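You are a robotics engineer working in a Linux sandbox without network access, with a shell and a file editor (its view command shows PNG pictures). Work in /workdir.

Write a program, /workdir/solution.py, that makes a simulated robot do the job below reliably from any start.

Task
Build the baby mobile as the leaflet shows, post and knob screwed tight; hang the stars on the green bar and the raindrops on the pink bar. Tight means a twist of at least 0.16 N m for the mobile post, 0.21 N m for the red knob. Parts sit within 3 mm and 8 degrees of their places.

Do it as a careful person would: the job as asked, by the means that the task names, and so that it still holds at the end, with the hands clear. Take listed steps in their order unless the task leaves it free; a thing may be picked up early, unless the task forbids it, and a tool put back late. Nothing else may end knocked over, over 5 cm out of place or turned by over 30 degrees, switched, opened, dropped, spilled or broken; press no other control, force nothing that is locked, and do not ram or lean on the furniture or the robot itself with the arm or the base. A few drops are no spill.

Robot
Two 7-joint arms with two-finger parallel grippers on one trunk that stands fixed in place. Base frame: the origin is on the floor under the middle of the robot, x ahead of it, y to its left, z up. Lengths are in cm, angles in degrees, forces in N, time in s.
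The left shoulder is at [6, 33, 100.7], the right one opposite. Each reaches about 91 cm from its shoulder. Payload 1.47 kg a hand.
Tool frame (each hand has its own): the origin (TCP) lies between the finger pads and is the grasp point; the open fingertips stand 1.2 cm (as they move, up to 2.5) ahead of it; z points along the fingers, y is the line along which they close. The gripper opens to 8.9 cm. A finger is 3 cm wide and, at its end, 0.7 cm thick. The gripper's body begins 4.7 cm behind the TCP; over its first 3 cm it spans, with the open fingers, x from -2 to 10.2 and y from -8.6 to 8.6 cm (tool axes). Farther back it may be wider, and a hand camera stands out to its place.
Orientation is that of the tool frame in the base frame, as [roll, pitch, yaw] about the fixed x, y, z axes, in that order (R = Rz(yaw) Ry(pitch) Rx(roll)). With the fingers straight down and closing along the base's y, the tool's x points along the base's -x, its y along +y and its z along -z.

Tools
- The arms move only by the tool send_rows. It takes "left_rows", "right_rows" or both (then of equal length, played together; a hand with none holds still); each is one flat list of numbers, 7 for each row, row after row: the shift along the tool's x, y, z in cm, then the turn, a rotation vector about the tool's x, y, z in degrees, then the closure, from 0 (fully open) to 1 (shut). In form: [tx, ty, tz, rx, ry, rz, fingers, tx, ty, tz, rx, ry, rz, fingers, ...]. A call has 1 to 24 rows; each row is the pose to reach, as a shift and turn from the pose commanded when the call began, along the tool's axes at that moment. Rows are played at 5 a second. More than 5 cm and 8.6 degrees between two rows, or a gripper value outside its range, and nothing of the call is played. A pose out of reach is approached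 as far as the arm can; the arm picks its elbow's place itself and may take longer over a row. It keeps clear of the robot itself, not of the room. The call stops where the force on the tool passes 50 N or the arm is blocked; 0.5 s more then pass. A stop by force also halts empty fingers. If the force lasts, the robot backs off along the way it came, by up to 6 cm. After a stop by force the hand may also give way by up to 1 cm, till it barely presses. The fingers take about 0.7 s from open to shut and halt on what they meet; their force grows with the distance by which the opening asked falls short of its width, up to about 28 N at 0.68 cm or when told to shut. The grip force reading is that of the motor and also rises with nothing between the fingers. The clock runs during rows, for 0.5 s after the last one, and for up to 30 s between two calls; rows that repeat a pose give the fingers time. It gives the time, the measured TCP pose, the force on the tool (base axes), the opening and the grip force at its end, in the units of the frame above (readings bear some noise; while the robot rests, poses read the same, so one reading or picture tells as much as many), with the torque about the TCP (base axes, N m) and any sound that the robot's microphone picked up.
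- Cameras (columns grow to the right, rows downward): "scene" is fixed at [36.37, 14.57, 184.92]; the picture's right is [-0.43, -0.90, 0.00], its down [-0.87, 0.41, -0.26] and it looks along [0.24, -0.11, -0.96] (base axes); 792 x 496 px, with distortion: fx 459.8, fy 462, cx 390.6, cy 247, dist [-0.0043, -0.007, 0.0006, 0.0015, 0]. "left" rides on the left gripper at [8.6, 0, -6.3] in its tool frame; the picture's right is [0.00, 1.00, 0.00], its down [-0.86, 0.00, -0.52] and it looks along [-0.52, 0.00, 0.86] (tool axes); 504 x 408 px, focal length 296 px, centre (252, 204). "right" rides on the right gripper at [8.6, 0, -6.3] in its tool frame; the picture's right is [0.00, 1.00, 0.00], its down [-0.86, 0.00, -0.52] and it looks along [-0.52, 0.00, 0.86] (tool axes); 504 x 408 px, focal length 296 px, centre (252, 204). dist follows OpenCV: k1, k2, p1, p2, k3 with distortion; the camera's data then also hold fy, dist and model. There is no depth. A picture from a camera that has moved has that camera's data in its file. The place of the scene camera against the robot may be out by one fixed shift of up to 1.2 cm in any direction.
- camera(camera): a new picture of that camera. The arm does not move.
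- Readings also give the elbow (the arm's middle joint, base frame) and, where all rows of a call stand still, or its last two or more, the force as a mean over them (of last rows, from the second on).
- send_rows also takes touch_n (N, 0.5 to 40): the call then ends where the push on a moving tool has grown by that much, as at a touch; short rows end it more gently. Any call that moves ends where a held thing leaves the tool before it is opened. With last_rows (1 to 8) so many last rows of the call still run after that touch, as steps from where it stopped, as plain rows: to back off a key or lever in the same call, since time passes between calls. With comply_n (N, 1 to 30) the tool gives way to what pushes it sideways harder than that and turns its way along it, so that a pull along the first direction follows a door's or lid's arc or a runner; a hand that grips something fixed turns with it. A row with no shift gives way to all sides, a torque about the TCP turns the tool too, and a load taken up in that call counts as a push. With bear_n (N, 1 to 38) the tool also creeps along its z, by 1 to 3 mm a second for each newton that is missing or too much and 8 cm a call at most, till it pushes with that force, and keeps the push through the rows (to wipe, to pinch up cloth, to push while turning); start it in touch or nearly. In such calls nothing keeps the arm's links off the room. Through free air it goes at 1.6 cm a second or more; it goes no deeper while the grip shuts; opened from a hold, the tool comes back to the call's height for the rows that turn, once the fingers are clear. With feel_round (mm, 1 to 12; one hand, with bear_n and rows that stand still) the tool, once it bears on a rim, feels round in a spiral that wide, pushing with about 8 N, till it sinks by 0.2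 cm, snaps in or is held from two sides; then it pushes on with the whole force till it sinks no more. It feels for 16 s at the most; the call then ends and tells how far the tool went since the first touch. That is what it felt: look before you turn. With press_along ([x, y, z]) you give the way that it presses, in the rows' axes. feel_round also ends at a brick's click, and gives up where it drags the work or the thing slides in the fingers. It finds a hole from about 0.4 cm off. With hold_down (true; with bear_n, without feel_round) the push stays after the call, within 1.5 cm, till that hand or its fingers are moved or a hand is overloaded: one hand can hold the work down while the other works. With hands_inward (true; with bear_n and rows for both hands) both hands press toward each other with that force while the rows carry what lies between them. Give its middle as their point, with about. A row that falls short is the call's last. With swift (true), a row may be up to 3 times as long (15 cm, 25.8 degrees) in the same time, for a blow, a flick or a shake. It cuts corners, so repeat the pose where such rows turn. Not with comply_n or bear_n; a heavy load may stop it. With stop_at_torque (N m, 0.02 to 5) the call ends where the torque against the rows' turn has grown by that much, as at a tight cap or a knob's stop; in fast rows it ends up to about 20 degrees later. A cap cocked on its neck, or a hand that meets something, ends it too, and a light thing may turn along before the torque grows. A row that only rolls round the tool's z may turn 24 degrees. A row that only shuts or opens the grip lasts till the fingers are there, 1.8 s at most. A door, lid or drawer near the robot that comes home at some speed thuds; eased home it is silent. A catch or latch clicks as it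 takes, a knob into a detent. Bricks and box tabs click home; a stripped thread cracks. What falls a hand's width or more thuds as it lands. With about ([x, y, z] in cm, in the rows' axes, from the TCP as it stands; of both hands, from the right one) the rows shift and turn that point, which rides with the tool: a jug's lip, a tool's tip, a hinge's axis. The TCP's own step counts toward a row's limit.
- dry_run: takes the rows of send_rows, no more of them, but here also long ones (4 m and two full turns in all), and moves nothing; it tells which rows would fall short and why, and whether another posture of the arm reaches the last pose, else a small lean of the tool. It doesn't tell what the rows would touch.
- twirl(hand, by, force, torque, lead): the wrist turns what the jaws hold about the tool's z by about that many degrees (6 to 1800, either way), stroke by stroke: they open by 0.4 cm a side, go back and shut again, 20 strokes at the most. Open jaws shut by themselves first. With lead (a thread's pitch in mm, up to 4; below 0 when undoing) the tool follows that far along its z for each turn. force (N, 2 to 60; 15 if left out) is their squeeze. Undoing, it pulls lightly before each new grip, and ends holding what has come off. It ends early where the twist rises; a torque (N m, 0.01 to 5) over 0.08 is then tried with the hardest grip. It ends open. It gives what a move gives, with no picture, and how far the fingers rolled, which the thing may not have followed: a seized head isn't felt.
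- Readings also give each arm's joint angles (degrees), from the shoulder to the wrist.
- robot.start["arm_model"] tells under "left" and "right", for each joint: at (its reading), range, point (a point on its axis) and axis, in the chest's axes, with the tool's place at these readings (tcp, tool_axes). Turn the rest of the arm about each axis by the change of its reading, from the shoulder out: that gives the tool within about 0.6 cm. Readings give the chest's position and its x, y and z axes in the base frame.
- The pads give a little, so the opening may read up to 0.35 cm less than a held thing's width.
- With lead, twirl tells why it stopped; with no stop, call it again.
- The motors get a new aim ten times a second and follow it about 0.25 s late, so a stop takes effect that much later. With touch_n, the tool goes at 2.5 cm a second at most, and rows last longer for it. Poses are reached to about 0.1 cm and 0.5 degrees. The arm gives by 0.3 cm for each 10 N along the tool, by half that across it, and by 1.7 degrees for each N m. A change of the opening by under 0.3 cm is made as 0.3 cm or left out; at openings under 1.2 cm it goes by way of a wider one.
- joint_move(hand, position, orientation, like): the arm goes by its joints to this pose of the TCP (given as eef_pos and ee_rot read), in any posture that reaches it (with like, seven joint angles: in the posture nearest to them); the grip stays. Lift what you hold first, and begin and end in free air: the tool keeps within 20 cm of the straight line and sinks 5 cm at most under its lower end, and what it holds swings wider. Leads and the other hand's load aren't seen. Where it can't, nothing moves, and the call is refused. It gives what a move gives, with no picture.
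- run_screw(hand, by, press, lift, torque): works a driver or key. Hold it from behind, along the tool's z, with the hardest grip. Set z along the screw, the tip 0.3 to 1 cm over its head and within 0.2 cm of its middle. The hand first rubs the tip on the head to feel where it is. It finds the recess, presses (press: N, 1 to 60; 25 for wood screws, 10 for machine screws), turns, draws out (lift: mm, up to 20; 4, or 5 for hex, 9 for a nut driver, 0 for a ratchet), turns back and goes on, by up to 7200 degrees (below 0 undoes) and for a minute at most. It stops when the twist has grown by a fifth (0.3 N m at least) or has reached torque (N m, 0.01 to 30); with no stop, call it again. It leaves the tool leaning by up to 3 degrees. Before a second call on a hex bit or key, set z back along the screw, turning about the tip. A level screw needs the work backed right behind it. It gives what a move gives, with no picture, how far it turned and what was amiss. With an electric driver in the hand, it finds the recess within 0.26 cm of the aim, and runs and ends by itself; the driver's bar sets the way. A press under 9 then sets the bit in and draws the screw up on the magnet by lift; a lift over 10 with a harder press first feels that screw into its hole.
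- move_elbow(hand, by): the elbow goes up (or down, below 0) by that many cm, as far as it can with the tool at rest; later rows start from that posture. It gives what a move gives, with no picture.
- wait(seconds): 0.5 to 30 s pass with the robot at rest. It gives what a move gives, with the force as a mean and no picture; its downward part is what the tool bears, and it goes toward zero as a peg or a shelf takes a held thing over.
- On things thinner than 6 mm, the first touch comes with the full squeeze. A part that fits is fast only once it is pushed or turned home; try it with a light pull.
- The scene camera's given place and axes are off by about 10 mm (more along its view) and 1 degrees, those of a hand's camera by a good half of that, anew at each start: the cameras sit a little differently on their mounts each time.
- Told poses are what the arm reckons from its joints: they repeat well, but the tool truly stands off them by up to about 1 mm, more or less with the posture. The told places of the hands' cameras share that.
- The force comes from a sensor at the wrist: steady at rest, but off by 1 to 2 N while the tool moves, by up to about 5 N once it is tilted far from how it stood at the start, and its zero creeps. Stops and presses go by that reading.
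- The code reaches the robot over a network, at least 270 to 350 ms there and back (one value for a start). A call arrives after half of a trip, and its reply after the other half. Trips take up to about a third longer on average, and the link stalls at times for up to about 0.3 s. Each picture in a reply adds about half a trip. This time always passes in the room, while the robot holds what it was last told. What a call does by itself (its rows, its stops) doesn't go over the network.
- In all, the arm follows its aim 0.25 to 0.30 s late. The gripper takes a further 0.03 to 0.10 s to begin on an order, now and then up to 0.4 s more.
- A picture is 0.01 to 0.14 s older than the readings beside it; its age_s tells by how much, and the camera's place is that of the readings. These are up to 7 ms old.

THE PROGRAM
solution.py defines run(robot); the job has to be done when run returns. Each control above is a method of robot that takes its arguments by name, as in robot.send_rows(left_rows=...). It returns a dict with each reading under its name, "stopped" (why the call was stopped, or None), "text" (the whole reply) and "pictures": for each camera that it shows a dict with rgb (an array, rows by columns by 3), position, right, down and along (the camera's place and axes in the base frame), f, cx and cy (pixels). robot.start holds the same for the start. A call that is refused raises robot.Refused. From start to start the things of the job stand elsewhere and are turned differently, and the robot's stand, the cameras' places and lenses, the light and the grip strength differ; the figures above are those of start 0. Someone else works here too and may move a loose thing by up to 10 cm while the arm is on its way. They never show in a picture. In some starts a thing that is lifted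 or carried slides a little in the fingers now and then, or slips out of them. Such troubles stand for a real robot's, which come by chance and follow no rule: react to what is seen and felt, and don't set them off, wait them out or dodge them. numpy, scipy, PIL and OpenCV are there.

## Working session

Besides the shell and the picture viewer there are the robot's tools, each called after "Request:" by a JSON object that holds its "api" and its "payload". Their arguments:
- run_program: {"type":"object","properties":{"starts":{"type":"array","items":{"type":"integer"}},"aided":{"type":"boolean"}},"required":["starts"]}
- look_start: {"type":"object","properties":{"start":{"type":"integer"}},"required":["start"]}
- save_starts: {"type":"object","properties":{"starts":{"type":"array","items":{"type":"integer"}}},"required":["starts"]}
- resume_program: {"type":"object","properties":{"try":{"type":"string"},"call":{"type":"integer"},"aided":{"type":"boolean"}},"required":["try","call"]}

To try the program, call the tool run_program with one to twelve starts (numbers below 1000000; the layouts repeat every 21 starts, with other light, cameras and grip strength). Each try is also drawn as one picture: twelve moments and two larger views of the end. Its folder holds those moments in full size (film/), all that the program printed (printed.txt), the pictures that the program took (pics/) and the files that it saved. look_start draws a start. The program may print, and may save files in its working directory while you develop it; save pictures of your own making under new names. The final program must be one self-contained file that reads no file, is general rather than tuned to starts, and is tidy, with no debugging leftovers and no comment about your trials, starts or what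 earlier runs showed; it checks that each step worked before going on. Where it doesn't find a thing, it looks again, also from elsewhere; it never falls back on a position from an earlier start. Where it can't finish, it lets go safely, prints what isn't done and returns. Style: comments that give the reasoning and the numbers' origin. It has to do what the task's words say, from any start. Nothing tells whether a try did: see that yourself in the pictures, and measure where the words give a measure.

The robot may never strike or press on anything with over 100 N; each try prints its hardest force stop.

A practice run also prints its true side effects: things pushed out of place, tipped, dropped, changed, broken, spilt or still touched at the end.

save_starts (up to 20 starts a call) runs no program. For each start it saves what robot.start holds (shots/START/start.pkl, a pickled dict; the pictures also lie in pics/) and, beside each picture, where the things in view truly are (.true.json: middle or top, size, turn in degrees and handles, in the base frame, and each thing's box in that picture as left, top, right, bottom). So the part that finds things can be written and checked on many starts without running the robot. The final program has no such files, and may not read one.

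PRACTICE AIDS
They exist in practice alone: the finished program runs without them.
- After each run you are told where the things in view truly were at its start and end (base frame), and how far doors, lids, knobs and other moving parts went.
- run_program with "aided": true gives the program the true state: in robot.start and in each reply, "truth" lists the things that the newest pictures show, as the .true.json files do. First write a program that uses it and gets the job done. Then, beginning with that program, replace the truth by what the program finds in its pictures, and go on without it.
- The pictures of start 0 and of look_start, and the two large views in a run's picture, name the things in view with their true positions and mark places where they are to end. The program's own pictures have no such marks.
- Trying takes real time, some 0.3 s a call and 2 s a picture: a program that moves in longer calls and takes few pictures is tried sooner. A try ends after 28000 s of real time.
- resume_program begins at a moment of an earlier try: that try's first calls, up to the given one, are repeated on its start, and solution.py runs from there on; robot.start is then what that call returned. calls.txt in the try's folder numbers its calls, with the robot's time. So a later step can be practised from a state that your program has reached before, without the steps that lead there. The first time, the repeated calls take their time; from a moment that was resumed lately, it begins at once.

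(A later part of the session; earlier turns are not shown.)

```bash
cd /workdir; cat m/5_handle.py
```

```text
# ---------------------------------------------------------------- taking and putting down

BACK = 5.0      # the straight way of the empty hand to and from a part
LIFT = 5.0 * Z  # the straight way of a part from and to the table
NEAR = 61.0     # within this distance of its shoulder a hand works upright over the mobile
FLOOR = 0.24    # the least height of the fingers over the table

# A place for a part in the mobile's frame, the way to it from free air, and its price.
Goal = namedtuple('Goal', 'seat entry price')
# What a part is fetched for. Screws have to be held from above, on their axis.
Errand = namedtuple('Errand', 'arms goals screw')


def usable(arm, room, pose, entry, holds, enough=np.inf):
    """The holds that work for a part at this pose, with what they cost there.

    The hand has to fit round the part, come and go along its own axis, and take the part along
    the entry. The cheapest holds are checked first, until there are enough.
    """
    tools = pose @ holds.poses
    prices = np.full(holds.count, np.inf)
    for width in np.unique(holds.widths):
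        balls = np.vstack([hand_balls(width), hand_balls(width + SPARE)])
        same = np.flatnonzero(holds.widths == width)
        lowest = (tools[same, 2, :3] @ balls[:, :3].T - balls[:, 3]).min(1) + tools[same, 2, 3]
        prices[same[lowest > TABLE + FLOOR]] = 0
    prices[tools[:, 2, 2] > 0.3] = np.inf  # the wrist would hang down to the table
    for stations in (tools, tools @ shift(-BACK * Z), shift(entry) @ tools):
        left = prices < np.inf
        prices[left] = np.maximum(prices[left], arm.strain(stations[left]) if left.any() else 0)
    # Fingers that point upward, or a camera below them, lose the table as a plain background.
    holds = holds.dearer(prices + 2 * ramp(tools[:, 2, 0], -0.2, -0.8) + 4 * ramp(tools[:, 2, 2], 0, 1))
    prices = np.full(holds.count, np.inf)
    for first in range(0, holds.count, 200):
        batch = holds.where(slice(first, first + 200))
        tools = pose @ batch.poses
        gaps = np.min([room.gap(*arm.chain.links(arm.chain.solve(each)[0])) - spare for each, spare
                       in ((tools, 1.5), (tools @ shift(-BACK * Z), 0.5), (shift(entry) @ tools, 0.5))], 0)
        for width in np.unique(batch.widths):
            same = batch.widths == width
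            for share in (0, 0.5, 1):
                empty, loaded = tools[same] @ shift(-share * BACK * Z), shift(share * entry) @ tools[same]
                gaps[same] = np.min([gaps[same], room.hand_gap(empty, width + SPARE, False),
                                     room.hand_gap(loaded, width, False)], 0)
        prices[first:first + 200] = np.where(gaps > 0.35, 2.5 * ramp(gaps, 2, 0.35) ** 2, np.inf)
        if np.isfinite(prices).sum() >= enough:
            break
    return holds.dearer(prices)


def on_axis(holds):
    """The holds from above whose TCP is on the part's axis, as nearly as a real grip gets."""
    return holds.where((holds.poses[:, 2, 2] < -0.99) & (norm(place(holds.poses)[:, :2]) < 0.55))


def cheapest(options):
    """The option whose last item, a Holds, has the lowest price; None if all are empty."""
    return min((option for option in options if option[-1].count),
               key=lambda option: option[-1].prices[0], default=None)


class Handling(Bench):
    """Gets parts into a hand in the way that their next step needs."""

    def builder(self):
        """The arm that stacks and screws: the one on the side where those parts lie."""
        parts = [b.middle for b in (self.post, self.drum, self.green, self.pink, self.knob)]
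        return self.nearest_arm(np.mean(parts, 0))

    def user(self, part):
        return self.nearest_arm(part.middle) if part.shape in (STAR, RAINDROP) else self.builder

    def way_out(self, body):
        """How a loose part leaves its place: up, or off the peg that it hangs on."""
        if body.pose[2, 3] < TABLE + 15:
            return LIFT * (body is not self.mobile)
        if body.shape in (STAR, RAINDROP):
            return 4 * unit((place(body.pose) - place(self.mobile.pose)) * (X + Y))
        return (TABLE + 28 - body.pose[2, 3]) * Z

    def ways_to_take(self, arm, body, room, holds):
        """Those of the holds that work where the body lies; if it is in a hand, the one it has."""
        if not body.holder:
            return usable(arm, room, body.pose, self.way_out(body), holds)
        own = Holds(inverse(body.pose)[None], np.array([arm.gap]), np.zeros(1))
        return own.where(np.array([body.holder is arm]))

    def plan(self, body, errand, room, base=None):
        """The cheapest (arm, goal, holds) that gets the body to a goal in one go, or None.

        base: the frame that the goals are given in, if it is not the mobile as it stands.
        """
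        pose = self.mobile.pose if base is None else base
        suitable = on_axis if errand.screw else lambda holds: holds
        options = []
        for arm in errand.arms:
            holds = suitable(self.ways_to_take(arm, body, room, suitable(holds_of(body.shape))))
            options += [(arm, goal, usable(arm, room, pose @ goal.seat, pose[:3, :3] @ goal.entry,
                                           holds.dearer(goal.price), 60)) for goal in errand.goals]
        return cheapest(options)

    def fetch(self, body, errand):
        """Gets the body into a hand that can take it to a goal; returns that arm and goal."""
        for _ in range(12):
            if not body.holder and not body.sure:
                self.find(body)
            firm = not body.holder or body.sure and self.check_grip(body.holder, body.holder.look())
            plan = firm and self.plan(body, errand, Room(self.others(body)))
            if not plan:
                self.move_aside(body, errand)
            elif body.holder:
                return plan[:2]
            else:
                self.take(plan[0], body, plan[2])
        raise Trouble(f'there is no way to hold the {body.name}')

    def take(self, arm, body, wanted):
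        """Looks from afar and from near, grips the body by one of the holds, and lifts it."""
        holds, views = wanted, []
        for back in (14, BACK, BACK, BACK, BACK):
            station = body.pose @ holds.poses[:1] @ shift(-back * Z)
            if back > BACK and (arm.strain(station) > 3 or Room(self.others()).hand_gap(station, OPEN) < 2):
                continue
            arm.fingers(holds.widths[0] + SPARE)
            self.go(arm, station[0])
            views = views[-1:] + [arm.look()]
            self.sight(body, views)
            self.refresh(views[-1], body)
            holds = self.ways_to_take(arm, body, Room(self.others(body)), wanted)
            if not holds.count:
                raise Trouble(f'the {body.name} cannot be taken as planned')
            steps = inverse(arm.pose) @ body.pose @ holds.poses @ shift(-BACK * Z)
            astray = norm(place(steps)) / 1.5 + norm(rotation_vector(steps)) / 12
            best = (holds.prices + 0.3 * astray).argmin()
            holds = holds.where([best])
            if astray[best] < 1.5:
                break
        else:
            raise Trouble(f'the {body.name} does not stay put')
        grasp, width, way_out = body.pose @ holds.poses[0], holds.widths[0], self.way_out(body)
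        arm.fingers(width + SPARE)
        arm.line(grasp @ shift(-(BACK - 1) * Z))
        arm.approach(grasp)
        if not arm.grip(width):
            body.sure = False
            arm.missed.append(grasp)
            raise Trouble(f'the fingers did not get the {body.name}')
        # The pads centre the part and square it up; along them it stays where it lay.
        short = inverse(arm.pose) @ grasp
        body.pose = shift(place(short) * (X + Z)) @ turn(rotation_vector(short) * Y) @ inverse(holds.poses[0])
        body.holder, arm.held = arm, body
        result, = fit([body], [GRIPPED], [arm.look()], self.others())
        arm.first_seen = result.body.pose if result.support > CLOSE else body.pose
        arm.gripped = body.pose = body.pose if alike(body.pose, arm.first_seen, 0.4, 4) else arm.first_seen
        arm.line(shift(way_out) @ arm.pose, 1.5)

    def check_grip(self, arm, view):
        """Measures how the part sits between the pads, since it may have slid or swung.

        One view from so near is off by up to 2 mm, but always alike: only the change since the
        first view of this grip counts.
        """
        body, others = arm.held, self.others()
        result, = fit([body.at(arm.first_seen)], [GRIPPED], [view], others)
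        for steps, doubt in ((range(-1, 2), 0.8), (range(-4, 5), 0.65)):
            if result.support < doubt:
                swings = [0] if body.shape is KNOB else steps  # a near ball does not show its swing
                poses = [shift((x, 0, z)) @ swing(body.pose, 2 * Z, 18 * k * Y)
                         for x, z, k in itertools.product(steps, (0, 1), swings)]
                best = max((fit([body.at(pose)], [GRIPPED], [view], others)[0] for pose in poses),
                           key=lambda each: each.worth)
                result = best if best.worth > 1.2 * result.worth else result
        if not self.believe(body, result):
            return False
        # A shift along the line of sight hardly shows, and the fit wanders by 5 mm that way.
        sight, change = unit(place(body.pose) - place(view.camera.told)), place(body.pose - arm.first_seen)
        still = alike(shift(-0.85 * sight * (sight @ change)) @ body.pose, arm.first_seen, 0.14, 2.6)
        body.pose = arm.gripped if still else body.pose @ inverse(arm.first_seen) @ arm.gripped
        return True

    def release(self, arm):
        """Lets go and backs off; returns a view of what was let go."""
        arm.unload()
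        arm.let_go(BACK)
        return arm.look()

    def free_places(self, body, user, room, site):
        """(price, pose) of places on the table that suit the user's arm, cheapest first."""
        here = carry(body.holder.pose, body.middle[None])[0] if body.holder else body.middle
        spots = grid(100, 2.5) + TABLE * Z
        spots = spots[self.off_table(spots) < -3]
        prices = (0.3 * np.maximum(np.abs(level_distance(spots, user.chain.shoulder) - 52) - 7, 0)
                  + 0.02 * level_distance(spots, here)
                  + 4 * ramp(level_distance(spots, site), 26, 10)    # the hand needs room there
                  + 2 * ramp(self.off_table(spots), -10, -3))         # it may be nudged, or roll
        spots, prices = spots[prices < prices.min() + 8], prices[prices < prices.min() + 8]
        core, found = 0.6 * body.shape.corners + 0.4 * body.shape.centre, []
        for number, rest in enumerate(body.shape.rests):
            for yaw in turns(Z, range(0, 360, 30)):
                poses = shift(spots) @ yaw @ rest
                gaps = room.body_gap(poses, body.shape, False)
                total = prices + 4 * number + 3 * ramp(gaps, 4, 1.5)
                good = np.flatnonzero((gaps > 1.5) & (self.off_table(carry(poses, core)).max(1) < -1))
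                good = good[np.argsort(total[good])]
                good = good[np.sort(thin(spots[good], 7))[:8]]
                found += zip(total[good], poses[good])
        return sorted(found, key=lambda each: each[0])

    def move_aside(self, body, errand, coming=()):
        """Puts the body where the errand can be done from, or else at least somewhere better.

        coming: bodies that stand for room that will be needed later; the last is the mobile.
        """
        room, later = Room(self.others(body)), Room([*self.others(body), *coming])
        ways = {arm: self.ways_to_take(arm, body, room, holds_of(body.shape)) for arm in self.arms}
        if not any(holds.count for holds in ways.values()):
            return self.free(body)
        site = place((self.mobile, *coming)[-1].pose)
        user = min(errand.arms, key=lambda arm: level_distance(arm.chain.shoulder, site))
        places, options = self.free_places(body, user, later, site), []
        for price, pose in places:
            option = cheapest((arm, pose, usable(arm, room, pose, LIFT, holds.dearer(price), 60))
                              for arm, holds in ways.items())
            options += [option] if option else []
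            if len(options) == 30:
                break
        if not options:
            if body.holder:
                raise Trouble(f'there is no place for the {body.name}')
            return self.free(body)

        def serves(pose, errand=errand, base=None):
            there = Body(body.name, body.shape, pose)
            return self.plan(there, errand, later, base) if errand.goals else self.handy(there, errand.arms, later)

        options.sort(key=lambda option: option[2].prices[0])
        choice = next((option for option in options if serves(option[1])), None)
        if not choice:  # it takes two moves, and the first has to lead on to a place that serves
            good = itertools.islice(filter(serves, (pose for _, pose in places[:48:5])), 4)
            onward = Errand(self.arms, [Goal(pose, LIFT, 0) for pose in good], False)
            choice = next((option for option in options if serves(option[1], onward, np.eye(4))), options[0])
        arm, pose, holds = choice
        if not body.holder:
            self.take(arm, body, holds)
        self.set_down(arm, pose)

    def handy(self, body, arms, room):
        """Whether one of the arms can take the body without much strain."""
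        holds = holds_of(body.shape)
        return any((usable(arm, room, body.pose, LIFT, holds, 1).prices < 6).any() for arm in arms)

    def set_down(self, arm, pose):
        body = arm.held
        self.go(arm, shift(LIFT) @ pose @ inverse(body.pose))
        view = arm.look()
        self.check_grip(arm, view)
        self.refresh(view)
        if Room(self.others()).body_gap(pose[None], body.shape, False) < 0.7:
            raise Trouble(f'the place for the {body.name} is taken')
        goal = pose @ inverse(body.pose)
        if not (arm.feel(shift(1.0 * Z) @ goal, 0.4, 6) or arm.feel(shift(-0.8 * Z) @ goal, 0.12)):
            raise Trouble(f'the {body.name} did not meet the table')
        view = self.release(arm)
        body.pose = pose
        self.sight(body, [view])

    def free(self, body):
        """Helps a part that no hand can take: by a push, or by taking a neighbour away."""
        room, shoulder = Room(self.others(body)), self.nearest_arm(body.middle).chain.shoulder
        offsets = []
        for offset in carry(turns(Z, range(0, 360, 20)), np.outer((2.5, 5), X)).reshape(-1, 3):
            poses = shift(np.linspace(0 * offset, offset, 6)) @ body.pose
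            gaps = np.minimum(room.body_gap(poses, body.shape, False), 2.5)  # room for a finger
            there = body.at(poses[-1])
            before, after = (max(level_distance(b.middle, shoulder), NEAR) for b in (body, there))
            if (gaps.min() > min(gaps[0], 1) - 0.2
                    and self.off_table(there.middle) < max(self.off_table(body.middle), -2)):
                gain = before - after + gaps[-1] - gaps[0] + 6 * self.handy(there, self.arms, room)
                offsets += [(gain, offset)] if gain > 1.5 else []
        for _, offset in sorted(offsets, key=lambda each: -each[0]):
            ways = [way for arm in self.arms for way in self.ways_to_push(arm, body, offset, room)]
            if ways:
                return self.push(body, *min(ways, key=lambda way: way[0])[1:])
        own = Room([body])
        near = [b for b in self.others(body, self.leaflet, self.mobile)
                if own.body_gap(b.pose[None], b.shape, False)[0] < Room.FAR
                and self.handy(b, self.arms, Room(self.others(b)))]
        if not near:
            raise Trouble(f'the {body.name} is out of reach')
        neighbour = min(near, key=lambda b: level_distance(b.middle, shoulder))
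        lane = shift(np.outer((0, 5, 10), unit((shoulder - body.middle) * (X + Y)))) @ body.pose
        return self.clear_away(neighbour, [body.at(pose) for pose in lane], self.mobile.pose)

    def ways_to_push(self, arm, body, offset, room):
        """(price, arm, start, end) for the shut fingers to push the body by that offset."""
        own, tips, way = Room([body]), hand_balls(0), unit(offset)
        out, across = unit((body.middle - arm.chain.shoulder) * (X + Y)), np.cross(Z, way)
        breadth = np.ptp(carry(body.pose, body.shape.skin) @ across)
        leans = [toward(heading(out) + aside) * np.tan(np.radians(tilt))
                 for tilt in (20, 32, 43) for aside in (0, -45, 45)]
        for share, lean, roll in itertools.product(
                (0, -0.3, 0.3) if breadth > 12 else (0,), [0, *leans], range(0, 360, 90)):
            tool = frame(lean - Z, way) @ turn(roll * Z)
            height = TABLE + 0.4 - (carry(tool, tips[:, :3])[:, 2] - tips[:, 3]).min()
            aim = (body.middle + share * breadth * across - fingertip(0) * tool[:3, 2]) * (X + Y) + height * Z
            poses = shift(aim - np.outer(np.arange(body.shape.radius + 6, 0, -0.4), way)) @ tool
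            free = np.minimum.accumulate(own.hand_gap(poses, 0, False)) > 1.0
            if free[0] and not free[-1]:
                start = poses[free.sum() - 1]
                path = shift([LIFT, *np.linspace(0 * way, offset + way, 5)]) @ start
                price = arm.strain(path).max() + 2 * abs(share)
                if price < np.inf and min(room.hand_gap(path, 0, False).min(),
                                          room.gap(*arm.chain.links(arm.chain.solve(path)[0])).min() - 1) > 0.5:
                    yield price, arm, start, path[-1]

    def push(self, body, arm, start, end):
        arm.fingers(0)
        self.go(arm, shift(LIFT) @ start)
        was = body.middle
        self.sight(body, [arm.look()])
        if level_distance(was, body.middle) < 0.7:
            arm.approach(start)
            arm.feel(end, 0.4, 8)
            way = place(arm.pose) - place(start)
            body.pose, body.sure = shift(0.8 * way * (X + Y)) @ body.pose, False
            arm.line(shift(-0.8 * unit(way)) @ arm.pose)
            arm.line(shift(LIFT) @ arm.pose)

    def clear_away(self, part, lane, site):
        """Takes a part out of a lane of bodies, and away from the mobile that will stand at the site."""
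        if not part.sure:
            self.find(part)
        self.move_aside(part, Errand([self.user(part)], [], False), [*lane, Body('mobile', ENVELOPE, site)])
```

```bash
cd /workdir; cat m/6_job.py
```

```text
# ---------------------------------------------------------------- building the mobile

# Each part's height over its seat when its hole first meets the stud below it.
MEETS = {POST: 1.3, DRUM: 5.8, GREEN: 2.8, PINK: 2.0, KNOB: 1.2}
PITCH = 0.125  # of both threads, as for M8
STIFF = 0.09   # a twist that tells of the seat; a running thread takes about 0.03 N m
ATTEMPTS = 10


def top_hold(shape):
    """The TCP's height on the axis of a screw, and the screw's width there."""
    holds = on_axis(holds_of(shape)).dearer(0)
    return holds.poses[0, 2, 3], holds.widths[0]


class Job(Handling):
    """The leaflet's steps. Each can be begun again from whatever a failed attempt has left."""

    def add_to_mobile(self, part, seat, colour=None):
        self.mobile.shape = self.mobile.shape.plus(part.shape, seat, colour)
        self.bodies.remove(part)

    def remove_from_mobile(self, part):
        hung, self.hung = self.hung, {}
        self.mobile.shape = Shape('wood', [p for p in self.mobile.shape.pieces if p.colour != 'mask'])
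        self.bodies += hung
        part.pose, part.sure = self.mobile.pose @ hung.pop(part), False
        for other, seat in hung.items():
            self.book(other, seat)

    def place_foot(self):
        """Slides the foot by its stud to where the builder can work upright over the mobile."""
        foot, shoulder = self.mobile, self.builder.chain.shoulder
        for _ in range(12):
            if not foot.sure:
                self.find(foot)
            here = place(foot.pose)
            if level_distance(here, shoulder) < NEAR + 2:
                return
            sites = grid(100, 1) + TABLE * Z
            sites = sites[(level_distance(sites, shoulder) < NEAR) & (self.off_table(sites) < -7.5)]
            lanes, parts = np.linspace(here + 0 * sites, sites, 15)[..., :2], self.others(foot)
            gaps = np.array([cKDTree(carry(b.pose, b.shape.skin)[:, :2]).query(lanes)[0] for b in parts]) - 7.55
            # A part that lies close by the foot now is no hindrance if the foot leaves it behind.
            blocks = gaps.min(1) < np.minimum(0.8, gaps[:, 0] - 0.1)
            best = (level_distance(sites, here) / 5 + 4 * blocks.sum(0)
                    + (ramp(gaps[:, -1], 6, 0) * ~blocks).sum(0)).argmin()
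            lane = shift(np.linspace(0 * here, sites[best] - here, 5)) @ foot.pose
            if blocks[:, best].any():
                self.clear_away(parts[blocks[:, best].argmax()], [foot.at(pose) for pose in lane], lane[-1])
            else:
                self.slide_foot(lane)
        raise Trouble('the foot stays out of reach')

    def make_room(self):
        """Moves the parts that the growing mobile would shut off."""
        for part in self.others(self.leaflet, self.mobile, self.post):
            for arms in [[self.user(part)]] + 4 * [self.arms]:  # if need be, it is handed on later
                room = Room(self.others(part) + [Body('mobile', ENVELOPE, self.mobile.pose)])
                if self.handy(part, arms, room):
                    break
                self.clear_away(part, [], self.mobile.pose)

    def slide_foot(self, lane):
        foot, room, options = self.mobile, Room(self.others(self.mobile)), []
        for arm in self.arms:
            holds = holds_of(FOOT)
            for pose in lane[::2]:
                holds = usable(arm, room, pose, 0 * Z, holds)
            options.append((arm, holds))
        if not cheapest(options):
            raise Trouble('no hand reaches the stud of the foot')
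        arm, holds = cheapest(options)
        self.take(arm, foot, holds)
        way = (place(lane[-1]) - place(arm.pose @ foot.pose)) * (X + Y)
        if norm(way - place(lane[-1]) + place(lane[0])) < 1:  # else it was moved, and the lane is void
            arm.feel(shift(way) @ arm.pose, 0.5, 12)
        self.sight(foot, [self.release(arm)])

    def sight_mobile(self, views):
        """Measures the mobile; it is sought round its place if it is not there."""
        mobile, hiding = self.mobile, self.hiding(self.mobile)
        result, = fit([mobile], [STANDING], views, hiding)
        if result.support < CLOSE:
            self.believe(mobile, self.sought(mobile, views[-1:], hiding, mobile.middle))
            raise Trouble('the mobile is not where it was')
        # A lean of the fit comes from the camera's error; the top, which is nearest, is what counts.
        top = mobile.shape.corners[:, 2].max() * Z
        mobile.pose = frame(Z, result.body.pose[:3, 0], carry(result.body.pose, top[None])[0] - top)

    def bring(self, arm, goal):
        """Takes the held part to its way in, and measures both it and the mobile from there.

        The part hides its own place, so the hand looks from a little to each side. The post, wood
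        like the foot, only stands out against the table.
        """
        self.mobile.pose[2, 3] = TABLE
        entry = self.mobile.pose[:3, :3] @ goal.entry
        station = shift(entry) @ self.mobile.pose @ goal.seat @ inverse(arm.held.pose)
        side = unit(np.cross(entry, place(station @ arm.camera.told) - place(station @ arm.held.pose)))
        room, views = Room(self.others()), []
        for sign in (1, -1):
            peeks = shift(np.outer((11, 8) * (arm.held is self.post) + (3.5, 2, 0), sign * side)) @ station
            free = (arm.strain(peeks) < 6) & (arm.clearance(room, peeks, arm.chain.solve(peeks)[0]) > 1)
            self.go(arm, peeks[free.argmax() if free.any() else -1])
            views.append(arm.look())
        if not self.check_grip(arm, views[-1]):
            raise Trouble(f'the {arm.held.name} sits oddly in the fingers')
        self.sight_mobile(views)

    def over_seat(self, part, seat, height, offset=(0, 0, 0)):
        """The tool pose that holds the part at that height over its seat, off by (x, y, twist)."""
        x, y, twist = offset
        return shift((x, y, height)) @ self.mobile.pose @ seat @ turn(twist * Z) @ inverse(part.pose)

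    def height_over(self, part, seat):
        pose = part.holder.pose @ part.pose if part.holder else part.pose
        return pose[2, 3] - (self.mobile.pose @ seat)[2, 3]

    def lower(self, arm, part, seat, home=0.3):
        """Lowers the part over the stud or the post till it rests less than home over its seat.

        The mobile tips at about 2 N sideways, so a part that misses the stud is lifted and tried
        again beside that spot. Once round the post, it is only wriggled in its 0.5 mm of play.
        """
        self.mobile.pose[2, 3] = TABLE
        meets, offset = MEETS[part.shape], np.zeros(3)
        height, tries, wriggles = meets, 0, 0
        while tries < 45 and wriggles < 8:
            if height > meets - 0.5:
                # A sunflower's seeds cover a disc evenly; a thread is caught from 0.8 mm off.
                offset = 0.07 * tries ** 0.5 * toward(137.5 * tries)
                arm.settle(self.over_seat(part, seat, meets + (0.3 if tries else 0.8), offset))
                caught = arm.feel(self.over_seat(part, seat, meets - 0.4, offset), 0.07, 2.5)
                tries += 1
            else:
                wriggle = [(24 - k) / 110 * toward(60 * k) + 1.5 * np.sin(k * np.pi / 12) * Z
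                           for k in range(1, 25)]
                arm.send([self.over_seat(part, seat, height - 0.02, offset + each) for each in wriggle])
                caught, wriggles = False, wriggles + 1
            if not caught and not arm.feel(self.over_seat(part, seat, -0.6, offset), 0.12, 2.5):
                arm.line(self.over_seat(part, seat, meets, offset), 1.5)
                raise Trouble(f'the {part.name} met nothing')
            height = self.height_over(part, seat)
            if height > meets + 0.15:  # it has slid down between the pads
                part.pose = shift((meets - height) * arm.pose[2, :3]) @ part.pose
            # Lower than a notch is deep, a part is only held askew and settles once it is let go.
            if height < home or wriggles > 3 and height < 0.65:
                return
        arm.line(self.over_seat(part, seat, meets + 1, offset), 0.5)
        part.sure = False  # it may be held the wrong way round, so it is to be put down and taken anew
        raise Trouble(f'the {part.name} catches on the post')

    def misfit(self, part, seat, views, slack):
        """The part's pose in its seat's frame as the views show it, or None if it is not there.

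        Mobile and part are fitted in the same views, so the camera's error drops out.
        """
        mobile, others = self.mobile, self.others(self.mobile, part)
        whole = Body('mobile', mobile.shape.plus(part.shape, seat, 'mask'), mobile.pose)
        pose = fit([whole], [STANDING], views, others)[0].body.pose
        result, = fit([part.at(pose @ seat)], [slack], views, others + [mobile.at(pose)])
        return inverse(pose @ seat) @ result.body.pose if result.support > CLOSE else None

    def on_seat(self, part, seat, views):
        """The post centres a part, so only its height and its lean can be wrong."""
        error = self.misfit(part, seat, views, (0.03, 0.03, 1, 3, 3, 3))
        return error is not None and abs(error[2, 3]) < 0.3 and angle_between(error[:3, 2], Z) < 4

    def on_post(self, part, height):
        """Whether a loose part is round the mobile's axis, at most that high over its seat."""
        return (not part.holder and level_distance(place(part.pose), place(self.mobile.pose)) < 0.6
                and abs(self.height_over(part, PLACES[part.shape][0])) < height)

    def locate_both(self, part):
        for body in (self.mobile, part):
            if not body.sure and not body.holder:
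                self.find(body)

    def stack(self, part):
        """Puts the drum or a bar over the post."""
        self.locate_both(part)
        seat, entry = PLACES[part.shape][0], (MEETS[part.shape] + 1.5) * Z
        if self.on_post(part, 0.3) and (part is self.drum or part.pose[2, 2] > 0):
            views = self.inspect(part.middle)  # it has fallen into its place
        else:
            spins = turns(Z, (0, 180) if part is self.pink else range(0, 360, 30))
            goals = [Goal(seat @ spin, entry, (part is self.green) * self.crowding(spin)) for spin in spins]
            arm, goal = self.fetch(part, Errand([self.builder], goals, False))
            self.bring(arm, goal)
            self.lower(arm, part, goal.seat)
            views = [self.release(arm)]
        if part is self.green:  # from now on the green bar gives the mobile its heading
            self.mobile.pose = frame(Z, part.pose[:3, 0], place(self.mobile.pose))
        if not self.on_seat(part, seat, views):
            part.sure = False
            raise Trouble(f'the {part.name} is not on its seat')
        self.add_to_mobile(part, seat)

    def crowding(self, spin):
        """A price for pegs that would stand out over the parts that are stacked next."""
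        pegs = carry(self.mobile.pose @ spin, 13.8 * np.array([X, Y, -X, -Y]))
        return sum(3 * ramp(level_distance(pegs, body.middle).min(), 12, 4)
                   for body in (self.pink, self.knob) if body.pose is not None)

    # ------------------------------------------------------------ the two screws

    def screw(self, part, torque):
        self.locate_both(part)
        if not (self.on_post(part, MEETS[part.shape] - 0.35) and part.pose[2, 2] > 0.99):
            self.start_thread(part)
        self.tighten(part, torque)
        self.add_to_mobile(part, PLACES[part.shape][0])

    def start_thread(self, part):
        """Sets the post or the knob on its stud and turns it till the thread has taken it."""
        seat, meets = PLACES[part.shape][0], MEETS[part.shape]
        goals = [Goal(seat @ spin, (meets + 1.5) * Z, 0) for spin in SPINS[::3]]
        arm, goal = self.fetch(part, Errand([self.builder], goals, True))
        # The part is round, so the wrist may begin far back and have a long stroke before it.
        roll = -arm.outward * arm.chain.solve(self.over_seat(part, goal.seat, 0)[None])[0][0, 6]
        goal = goal._replace(seat=goal.seat @ turn((roll + 100) * Z))
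        self.bring(arm, goal)
        self.lower(arm, part, goal.seat, meets - 0.4)
        stroke = [swing(arm.pose, place(self.mobile.pose), -angle * Z) for angle in range(8, 161, 8)]
        arm.send(stroke, bear_n=5, press_along=(-arm.pose[2, :3]).tolist())
        if not -0.2 < self.height_over(part, seat) < meets - 0.35:
            raise Trouble(f'the thread did not take the {part.name}')
        arm.unload()
        arm.let_go(2.5)

    def hover(self, point, width):
        """Opens the builder's fingers over a point; views from opposite sides cancel each other's error."""
        arm = self.builder
        arm.fingers(width + SPARE)
        self.go(arm, arm.upright(point + 3.5 * Z, 40))
        views = [arm.look()]
        arm.roll_to(arm.pose @ turn(-180 * Z), -180)
        return views + [arm.look()]

    def tighten(self, part, torque):
        """Turns a screw, stroke by stroke, till the wrist has felt more than that twist."""
        arm, seat = self.builder, PLACES[part.shape][0]
        over, width = top_hold(part.shape)
        views = self.hover(place(part.pose) + over * Z, width)
        if not self.believe(part, fit([part], [UPRIGHT], views, self.hiding(part))[0]):
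            part.sure = self.mobile.sure = False
            raise Trouble(f'the {part.name} is not where it was')
        self.mobile.pose[:2, 3] = carry(part.pose, over * Z[None])[0, :2]
        height, rolled, twists = max(self.height_over(part, seat), 0), 0, []
        for _ in range(16):
            start = arm.upright(place(self.mobile.pose @ seat) + (over + height) * Z, -140)
            if rolled:
                arm.roll_to(start, -rolled)
            else:
                arm.approach(start)
            # A push keeps the foot from turning, but uses up some of the pads' hold; if the twist
            # falls short, more push and less are tried by turns.
            rolled, twist = self.stroke(part, (5, 8, 3)[len(twists) % 3], torque + 0.07)
            height = max(height - PITCH * rolled / 360, 0)
            twists += [twist] if twist > STIFF else []
            # The reading is good to 0.02 N m. A weak grip may not give all of the margin aimed at.
            if max(twists, default=0) > torque + (0.07 if len(twists) < 3 else 0.03):
                break
        else:
            raise Trouble(f'the {part.name} does not get tight')
        arm.let_go(BACK)
        views = self.hover(place(self.mobile.pose @ seat) + over * Z, width)
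        if part is self.knob:  # the bars may have turned along
            self.believe(self.mobile, self.turned(self.mobile.pose, views, self.others(self.mobile)))
        if not self.on_seat(part, seat, views):
            raise Trouble(f'the {part.name} is tight but not on its seat')

    def stroke(self, part, push, enough):
        """Grips a screw, turns it and lets go; returns the angle and the highest twist read.

        The pads slip at about 0.3 N m and would then roll the mobile sideways. So the hand turns
        fast only while the thread runs freely; else by steps of 4 degrees, each adding 0.06 N m.
        """
        arm, width = self.builder, top_hold(part.shape)[1]
        idle, weight, top = arm.torque[2], arm.force[2], arm.pose[2, 3]
        rolled, twists, steps = 0, [0], 4
        held = arm.grip(width)
        while held and rolled < (290 if steps else 230) and max(twists) < enough:
            before = arm.pose
            if steps:
                stopped = arm.send(before @ turns(Z, (2, 4)), bear_n=push)
                twists.append(arm.torque[2] - idle)
            else:
                stopped = arm.send(before @ turns(Z, (15, 30, 45, 60)), bear_n=push, stop_at_torque=STIFF)
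            steps = 4 if stopped or arm.torque[2] - idle > STIFF else max(steps - 1, 0)
            rolled += rotation_vector(inverse(before) @ arm.pose)[2]
            held = arm.gap > width - 0.5
            # Slipping pads also sink, and must not come to rub on the bar under the knob.
            if np.greater(twists, STIFF).sum() > 8 or top - arm.pose[2, 3] > 0.45:
                break
        if not held:
            part.sure = self.mobile.sure = False
            raise Trouble(f'the {part.name} is not between the fingers')
        # The arm has given 0.03 cm for each newton, and would lurch if let go under that load.
        arm.send([arm.pose @ shift(-0.03 * (arm.force[2] - weight) * Z)])
        arm.fingers(width + SPARE)
        return rolled, max(twists)

    # ------------------------------------------------------------ the ornaments

    def turn_mobile(self, angle):
        """Turns the whole mobile by its knob: clockwise, so that neither thread comes loose."""
        arm, (over, width) = self.builder, top_hold(KNOB)
        top = PLACES[KNOB][0] @ shift(over * Z)
        self.sight_mobile(self.hover(place(self.mobile.pose @ top), width))
        start = arm.upright(place(self.mobile.pose @ top), -angle / 2)
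        arm.roll_to(shift(3.5 * Z) @ start, 140 - angle / 2)
        arm.approach(start)
        if not arm.grip(width):
            self.mobile.sure = False
            raise Trouble('the fingers did not get the knob')
        # The foot would drag with as much twist as the pads hold, so it is lifted just clear.
        arm.line(shift(0.6 * Z) @ start, 0.15)
        # It starts and stops gently, so that the ornaments do not swing.
        ease = (1 - np.cos(np.linspace(0, np.pi, 25)[1:])) / 2
        arm.send(arm.pose @ turns(Z, angle * ease))
        arm.feel(start @ turn(angle * Z) @ shift(0.1 * Z), 0.1, 5)
        self.mobile.pose = self.mobile.pose @ turn(-angle * Z)
        arm.let_go(BACK)
        self.sight_mobile([arm.look()])

    def pegs(self, shape, angle=0):
        """The goals for an ornament, priced for the mobile turned by that angle.

        The ring goes over a free peg's end bead, centred on the peg.
        """
        pose = self.mobile.pose @ turn(-angle * Z)
        return [Goal(shift(PLAY * Z) @ seat, 4.5 * seat[:3, 2],
                     0.5 * self.hazard(place(pose @ seat @ shift(4.5 * Z))))
                for seat in self.free_seats(shape)]

    def choose_ornament(self, loose):
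        """The one to hang next, and the angle by which the mobile has to be turned for it."""
        options = []
        for angle, part in itertools.product(range(0, 271, 30), loose):
            mobile = self.mobile.at(self.mobile.pose @ turn(-angle * Z))
            errand = Errand(self.arms, self.pegs(part.shape, angle), False)
            plan = self.plan(part, errand, Room(self.others(part, self.mobile) + [mobile]), mobile.pose)
            if plan:
                options.append((plan[2].prices[0] + 2.5 * (angle > 0) + angle / 200, part, angle))
        return min(options, key=lambda option: option[0], default=(0, loose[0], self.facing(errand)))[1:]

    def facing(self, errand):
        """The turn that points a free peg at the arm on the ornaments' side."""
        helper, = (arm for arm in self.arms if arm is not self.builder)
        wanted = heading(helper.chain.shoulder - place(self.mobile.pose))
        angle = min((heading((self.mobile.pose @ goal.seat)[:3, 2]) - wanted + 45) % 360 for goal in errand.goals)
        return 0 if angle < 90 else min(angle - 45, 270)

    def hang(self, shape):
        """Hangs one more ornament of this kind on its bar."""
        loose = [body for body in self.bodies if body.shape is shape]
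        loose = [body for body in loose if body.holder] or loose
        for part in loose:
            self.locate_both(part)
        for part, goal in itertools.product(loose, self.pegs(shape)):
            seat = shift(-PLAY * Z) @ goal.seat
            if not part.holder and norm(place(part.pose) - place(self.mobile.pose @ seat)) < 1:
                if self.hangs(part, seat, self.inspect(part.middle)):  # it has fallen into its place
                    return self.book(part, seat)
        part, angle = self.choose_ornament(loose)
        if angle and not part.holder:
            self.turn_mobile(angle)
        arm, goal = self.fetch(part, Errand(self.arms, self.pegs(shape), False))
        self.bring(arm, goal)
        seat, home = shift(-PLAY * Z) @ goal.seat, self.over_seat(part, goal.seat, 0)
        outside = shift(self.mobile.pose[:3, :3] @ goal.entry) @ home
        arm.settle(outside)
        if arm.feel(home, 0.2, 2):
            arm.line(outside, 1)
            raise Trouble(f'the {part.name} met the end of its peg')
        self.sight_mobile([arm.look()])
        arm.settle(self.over_seat(part, seat, 0.1))
        # The view along the peg is a poor judge of depth, so a doubt is settled from above.
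        if not (self.hangs(part, seat, [self.release(arm)]) or self.hangs(part, seat, self.inspect(part.middle))):
            part.sure = False
            raise Trouble(f'the {part.name} does not hang in its place')
        self.book(part, seat)

    def hangs(self, part, seat, views):
        """Whether it hangs near the middle of the free peg; gravity sees to the rest."""
        error = self.misfit(part, seat, views, (0.5, 0.5, 0.3, 8, 8, 8))
        return error is not None and norm(error[:2, 3]) < 0.5 and abs(error[2, 3]) < 0.3

    def book(self, part, seat):
        # It may swing, so it is no guide to the mobile's pose; it only hides and hinders.
        self.hung[part] = seat
        self.add_to_mobile(part, seat, 'mask')

    def review(self):
        """Checks with the hands clear that nothing has been knocked off its peg meanwhile."""
        for arm in self.arms:
            self.park(arm)
        view = self.scene()
        for part, seat in list(self.hung.items()):
            pose = self.mobile.pose @ seat
            if view.sample(tint(part.shape.colour, view.rgb), carry(pose, part.shape.skin)).mean() > 0.3:
                continue
            self.remove_from_mobile(part)
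            if self.hangs(part, seat, self.inspect(place(pose))):
                self.book(part, seat)
        while len(self.hung) < 4:
            self.hang(next(body.shape for body in self.bodies if body.shape in (STAR, RAINDROP)))
        for arm in self.arms:
            self.park(arm)

    # ------------------------------------------------------------ when an attempt fails

    def attempt(self, step, *arguments):
        """Tries a step till it works; False if it never does."""
        for number in range(ATTEMPTS):
            if number % 3 == 2:  # what keeps failing may rest on a wrong belief
                for body in self.others():
                    body.sure = False
            try:
                step(*arguments)
                return True
            except (Trouble, self.robot.Refused) as trouble:
                print(f'Trying again, since {trouble}.')
            for arm in self.arms:
                with contextlib.suppress(Trouble, self.robot.Refused):
                    self.withdraw(arm)
        return False

    def withdraw(self, arm):
        """Gets a hand away from whatever it was at."""
        if arm.held is self.mobile:
            arm.unload()
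        if arm.parked:
            return
        if not arm.held and arm.closure == 1:
            arm.fingers(arm.gap + SPARE)
        ways = [straight(arm.pose, shift(BACK * way) @ arm.pose, 1.0) for way in (Z, -arm.pose[:3, 2])]
        room = Room(self.others())
        best = max(ways if not arm.held else ways[:1],
                   key=lambda poses: arm.clearance(room, poses, np.tile(arm.joints, (len(poses), 1))).mean())
        arm.feel(best[-1], 0.5, 6)

    def give_up(self):
        """Puts down what is held and takes the hands away."""
        for arm in self.arms:
            with contextlib.suppress(Trouble, self.robot.Refused):
                if arm.held:
                    self.move_aside(arm.held, Errand([arm], [], False))
                self.park(arm)


def run(robot):
    job = Job(robot)
    steps = [('looking round', job.survey), ('finding the parts', job.find_rest),
             ('placing the foot', job.place_foot), ('making room', job.make_room),
             ('screwing the post tight', job.screw, job.post, 0.16),
             ('stacking the drum', job.stack, job.drum),
             ('stacking the green bar', job.stack, job.green),
             ('stacking the pink bar', job.stack, job.pink),
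             ('screwing the knob tight', job.screw, job.knob, 0.21),
             ('hanging the first star', job.hang, STAR), ('hanging the second star', job.hang, STAR),
             ('hanging the first raindrop', job.hang, RAINDROP),
             ('hanging the second raindrop', job.hang, RAINDROP), ('the last check', job.review)]
    for number, (name, *step) in enumerate(steps):
        if not job.attempt(*step):
            job.give_up()
            print('Not done:', ', '.join(name for name, *_ in steps[number:]) + '.')
            return
        print(f'Done: {name}.')
```

```bash
cd /workdir; cat m/9_dev.py; cat mk.sh; cat w/ed.py; cat w/dv.py; cat w/L w/C; cat w/cfg.json
```

```text
# ================================================================ DEVELOPMENT HOOKS
import pickle as _pk, os as _os, time as _time, traceback as _tb, json as _json, inspect as _insp
np.set_printoptions(precision=2, suppress=True, linewidth=200)
_S = dict(n=0, t=0.0, truth={}, job=None, depth=0)
_CFG = _json.load(open('/workdir/w/cfg.json'))
import builtins as _bi
def print(*a, **k):
    with open('log.txt', 'a') as f: _bi.print(*a, file=f)
def _log(*a): print(f"[{_S['n']} {_S['t']:.0f}s]", *a)
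class _Robot:
    def __init__(s, r):
        s._r, s.start, s.Refused = r, r.start, r.Refused; s._note(r.start)
    def _note(s, rep):
        _S['t'] = rep.get('t', _S['t']) or _S['t']; _S['last'] = rep
        if rep.get('truth'): _S['truth'] = rep['truth']
    def __getattr__(s, name):
        f = getattr(s._r, name)
        def g(**k):
            _S['n'] += 1
            try: rep = f(**k)
            except s.Refused as e:
                _log('REFUSED', name, str(e)[:200]); raise
            s._note(rep)
            snd = [l for l in rep.get('text', '').split('\n') if 'sound' in l.lower() or 'heard' in l.lower()]
            if snd: _log('   SOUND', snd)
            odd = [l for l in rep.get('text', '').split('\n') if l and not l.startswith(('t:', 'left_', 'right_', 'chest', 'left joints', 'right joints', 'stopped', 'truth', 'heard')) and name not in ('camera', 'move_elbow')]
            if odd: _log('   TEXT', name, str(odd)[:400])
            return rep
        return g
def _p(pose):
    r = Rotation.from_matrix(pose[:3, :3]).as_euler('xyz', degrees=True)
    return f"{place(pose)} {np.round(r, 1)}"
def _truth(body):
    key = {'foot': 'foot', 'green bar': 'green', 'pink bar': 'pink'}.get(body.name, body.name)
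    T = [t for t in (_S['truth'] or []) if key in t['name']]
    if not T or body.pose is None: return ''
    pose = body.holder.pose @ body.pose if body.holder else body.pose
    c = carry(pose, (FOOT if key == 'foot' else body.shape).centre[None])[0]
    t = min(T, key=lambda t: norm(np.array(t['centre']) - c))
    return f"err {c - np.array(t['centre'])} tyaw {t['yaw']} ttilt {t.get('tilt')}"
def _wrap(cls, name, before=None, after=None):
    f = getattr(cls, name)
    def g(self, *a, **k):
        if before: before(self, *a, **k)
        t0 = _time.process_time()
        r = f(self, *a, **k)
        if after: after(self, r, *a, **k)
        if _time.process_time() - t0 > 8 and name in ('plan', 'route', 'sought', 'choose_ornament', 'check_grip'): _log('   slow', name, round(_time.process_time() - t0))
        return r
    setattr(cls, name, g)
def _nm(a): return ' '.join(x.name if isinstance(x, Body) else x.side if isinstance(x, Arm) else f'{x:.2f}' if isinstance(x, (int, float)) else '' for x in a)
def _bel(self, r, body, result, sure=True):
    if result is None: _log('  believe', body.name, 'None')
    elif sure or not r or _CFG.get('verbose'): _log('  believe', body.name, r, f'sup {result.support:.2f} n {result.good:.0f}', _p(result.body.pose), 'held' if body.holder else '', _truth(result.body))
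_wrap(Bench, 'believe', after=_bel)
for _n in 'find take clear_away move_aside set_down push slide_foot bring lower start_thread tighten turn_mobile withdraw give_up'.split():
    _wrap(Job, _n, before=lambda self, *a, _n=_n, **k: _log(_n, _nm(a)))
_wrap(Job, 'sight_mobile', after=lambda self, r, v: _log('  mobile', _p(self.mobile.pose), _truth(self.mobile)))
_wrap(Job, 'misfit', after=lambda self, r, part, seat, *a: _log('  misfit', part.name, None if r is None else _p(r), _truth(part.at(self.mobile.pose @ seat))))
_wrap(Job, 'choose_ornament', after=lambda self, r, *a: _log('  choose', r[0].name, r[0].middle, r[1]))
_wrap(Job, 'fetch', after=lambda self, r, body, e: _log('  fetched', r[0].side, 'goal tool', _p(self.over_seat(body, r[1].seat, 0)), 'in hand', _p(body.pose)))
for _n in ('plan', 'sought'): _wrap(Job, _n)
_wrap(Job, 'check_grip', after=lambda self, r, arm, v: _log('  in hand', _p(arm.held.pose), 'first', _p(arm.first_seen), _truth(arm.held)))
cv2.setNumThreads(1)
_wrap(Arm, 'route', after=lambda self, r, goal, *a: r is None and _log('  no route', _p(goal)))
_wrap(Arm, 'grip', after=lambda self, r, w: _log('  grip', self.side, r, f'{self.gap:.2f}/{w}', _S['last'].get(self.side + '_finger_force'), _p(self.pose), 'F', self.force))
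def _snd(self, r, poses, **o):
    if r or 'bear_n' in o:
        h = ''
        if self.held and self.held.shape in PLACES: h = f"h={_S['job'].height_over(self.held, PLACES[self.held.shape][0]):.2f}"
        _log('  send', {k: v for k, v in o.items() if k != 'press_along'}, (r or '')[:50], _p(self.pose), 'F', self.force, 'T', self.torque, h)
_wrap(Arm, 'send', after=_snd)
def _look(self, v):
    if _CFG.get('views'): _dump((v, [b.at(b.pose) for b in _S['job'].bodies if b.pose is not None]), f"view_{_S['n']}.pkl")
_wrap(Arm, 'look', after=_look)
def _named():
    return {k: v for k, v in globals().items() if isinstance(v, (Shape, type)) and getattr(v, '__module__', None) in (Shape.__module__, None) or isinstance(v, Shape)}
class _P(_pk.Pickler):
    def persistent_id(s, o):
        if isinstance(o, _Robot): return 'ROBOT'
        if any(o is f for f in FINGERS): return 'F%d' % [o is f for f in FINGERS].index(True)
        return s.names.get(id(o))
def _dump(o, name):
    with open(name, 'wb') as f:
        p = _P(f); p.names = {id(v): k for k, v in _named().items()}; p.dump(o)
def _load(name, robot=None):
    class U(_pk.Unpickler):
        def persistent_load(s, k): return robot if k == 'ROBOT' else FINGERS[int(k[1])] if k in ('F0', 'F1') else globals()[k]
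    return U(open(name, 'rb')).load()
_attempt = Job.attempt
def _att(self, step, *a):
    _S['job'] = self; _S['step'] = _S.get('step', -1) + 1
    if _S['step'] < _S.get('from', 0): return True
    if _S['step'] > _CFG.get('until', 99): raise SystemExit
    def logged(*a):
        _dump((self, _S['step']), f"state_{_S['n']}.pkl"); _log('=== STEP', _S['step'], step.__name__, _nm(a))
        try: return step(*a)
        except Trouble as e: _log('TROUBLE', e, '<', ' < '.join(f.name for f in _tb.extract_tb(e.__traceback__)[::-1] if f.name not in ('g', 'logged'))); raise
    return _attempt(self, logged, *a)
Job.attempt = _att
_run, _Job = run, Job
def run(robot):
    global Job
    robot = _Robot(robot)
    if _CFG.get('resume') and robot.start.get('t', 0) > 1:
        import glob as _g
        best = None
        for f in _CFG['resume']:
            job, step = _load(f, robot)
            d = sum(norm(place(a.pose) - robot.start[a.side + '_eef_pos']) for a in job.arms)
            if best is None or d < best[0]: best = d, job, step, f
        _, job, _S['from'], f = best
        _S['n'] = int(f.split('_')[-1][:-4]); print('resumed', f, best[0])
        for a in job.arms: a.read(robot.start)
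        if _CFG.get('exp'):
            _S['job'] = job
            try: exec(open(_CFG['exp']).read(), dict(globals(), job=job, robot=robot))
            except Exception: print(_tb.format_exc())
            return
        class Job(_Job):
            def __new__(cls, r):
                globals()['Job'] = _Job
                return job
    try: _run(robot)
    except SystemExit: pass
    except Exception: print(_tb.format_exc()); _bi.print(_tb.format_exc()[-600:])
    _log('END cpu', round(_time.process_time()))
#!/bin/bash
# mk.sh [final]
cd /workdir
if [ "$1" = final ]; then cat m/[0-8]*.py > solution.py; else cat m/[0-9]*.py > solution.py; fi
OMP_NUM_THREADS=1 python -c "import solution" && wc -l solution.py
def ed(f,*pairs):
    p='/workdir/m/'+f; s=open(p).read()
    for a,b in zip(pairs[::2],pairs[1::2]):
        assert s.count(a)==1,(s.count(a),a)
        s=s.replace(a,b)
    open(p,'w').write(s)
def between(f,a,b,new):
    p='/workdir/m/'+f; s=open(p).read()
    assert s.count(a)==1,(s.count(a),a)
    i=s.index(a); j=s.index(b,i) if b else len(s)
    open(p,'w').write(s[:i]+new+s[j:])
import sys,glob,pickle,os,json,time
sys.path.insert(0,'/workdir')
exec(''.join(open(f).read() for f in sorted(glob.glob('/workdir/m/[0-9]*.py'))))
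exec(open('/workdir/w/dbg.py').read())
def lv(run,n):
    v,B=_load(f'/workdir/runs/{run}/view_{n}.pkl')
    return v,B
def byname(B,n): return [b for b in B if b.name==n][0]
def st(run,n=None):
    ns=sorted(int(f.split('_')[-1][:-4]) for f in glob.glob(f'/workdir/runs/{run}/state_*.pkl'))
    n=ns[-1] if n is None else max(k for k in ns if k<=n)
    job,step=_load(f'/workdir/runs/{run}/state_{n}.pkl'); _S['job']=job
    return job
import builtins; print=builtins.print
def _log(*a): pass
def pic(run,name):
    d=json.load(open(f'/workdir/runs/{run}/pics/{name}.json')); d['rgb']=cv2.imread(f'/workdir/runs/{run}/pics/{name}.png')[...,::-1].copy(); return d
#!/bin/bash
# L run_start from to : compact log between call numbers
f=/workdir/runs/$1/log.txt; [ -f $f ] || f=/workdir/runs/$1/printed.txt
awk -v a=${2:-0} -v b=${3:-99999} '{ if (match($0,/^\[[0-9]+ /)) n=substr($0,2,RLENGTH-2)+0; if (n>=a && n<=b) print }' $f | grep -v "^Trying\|withdraw\|^Done" | sed -e "s/ the row's line, as far along as the tool got//; s/; the commanded pose is now the measured one//; s/'//g; s/  */ /g; s/\[ /[/g; s/ \]/]/g; s/ [0-9]*s\]/]/; s/believe //; s/ True sup//; s/ttilt/tt/; s/tyaw/ty/" | cut -c1-${W:-170}
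#!/bin/bash
# C run_start : states and the matching call numbers of calls.txt
python3 - "$1" <<'P'
import sys,re
d=f'/workdir/runs/{sys.argv[1]}/'
calls=[l.split() for l in open(d+'calls.txt') if l[0].isdigit()]
mine=[c for c in calls]
for l in open(d+'log.txt'):
    m=re.match(r'\[(\d+) (\d+)s\] === STEP (.*)',l)
    if m:
        t=int(m[2]); c=[c for c in calls if abs(float(c[1])-t)<0.9]
        print(m[1],m[3].strip(),'t',t,[(x[0],x[1],x[3]) for x in c])
P
{"views":1}
```

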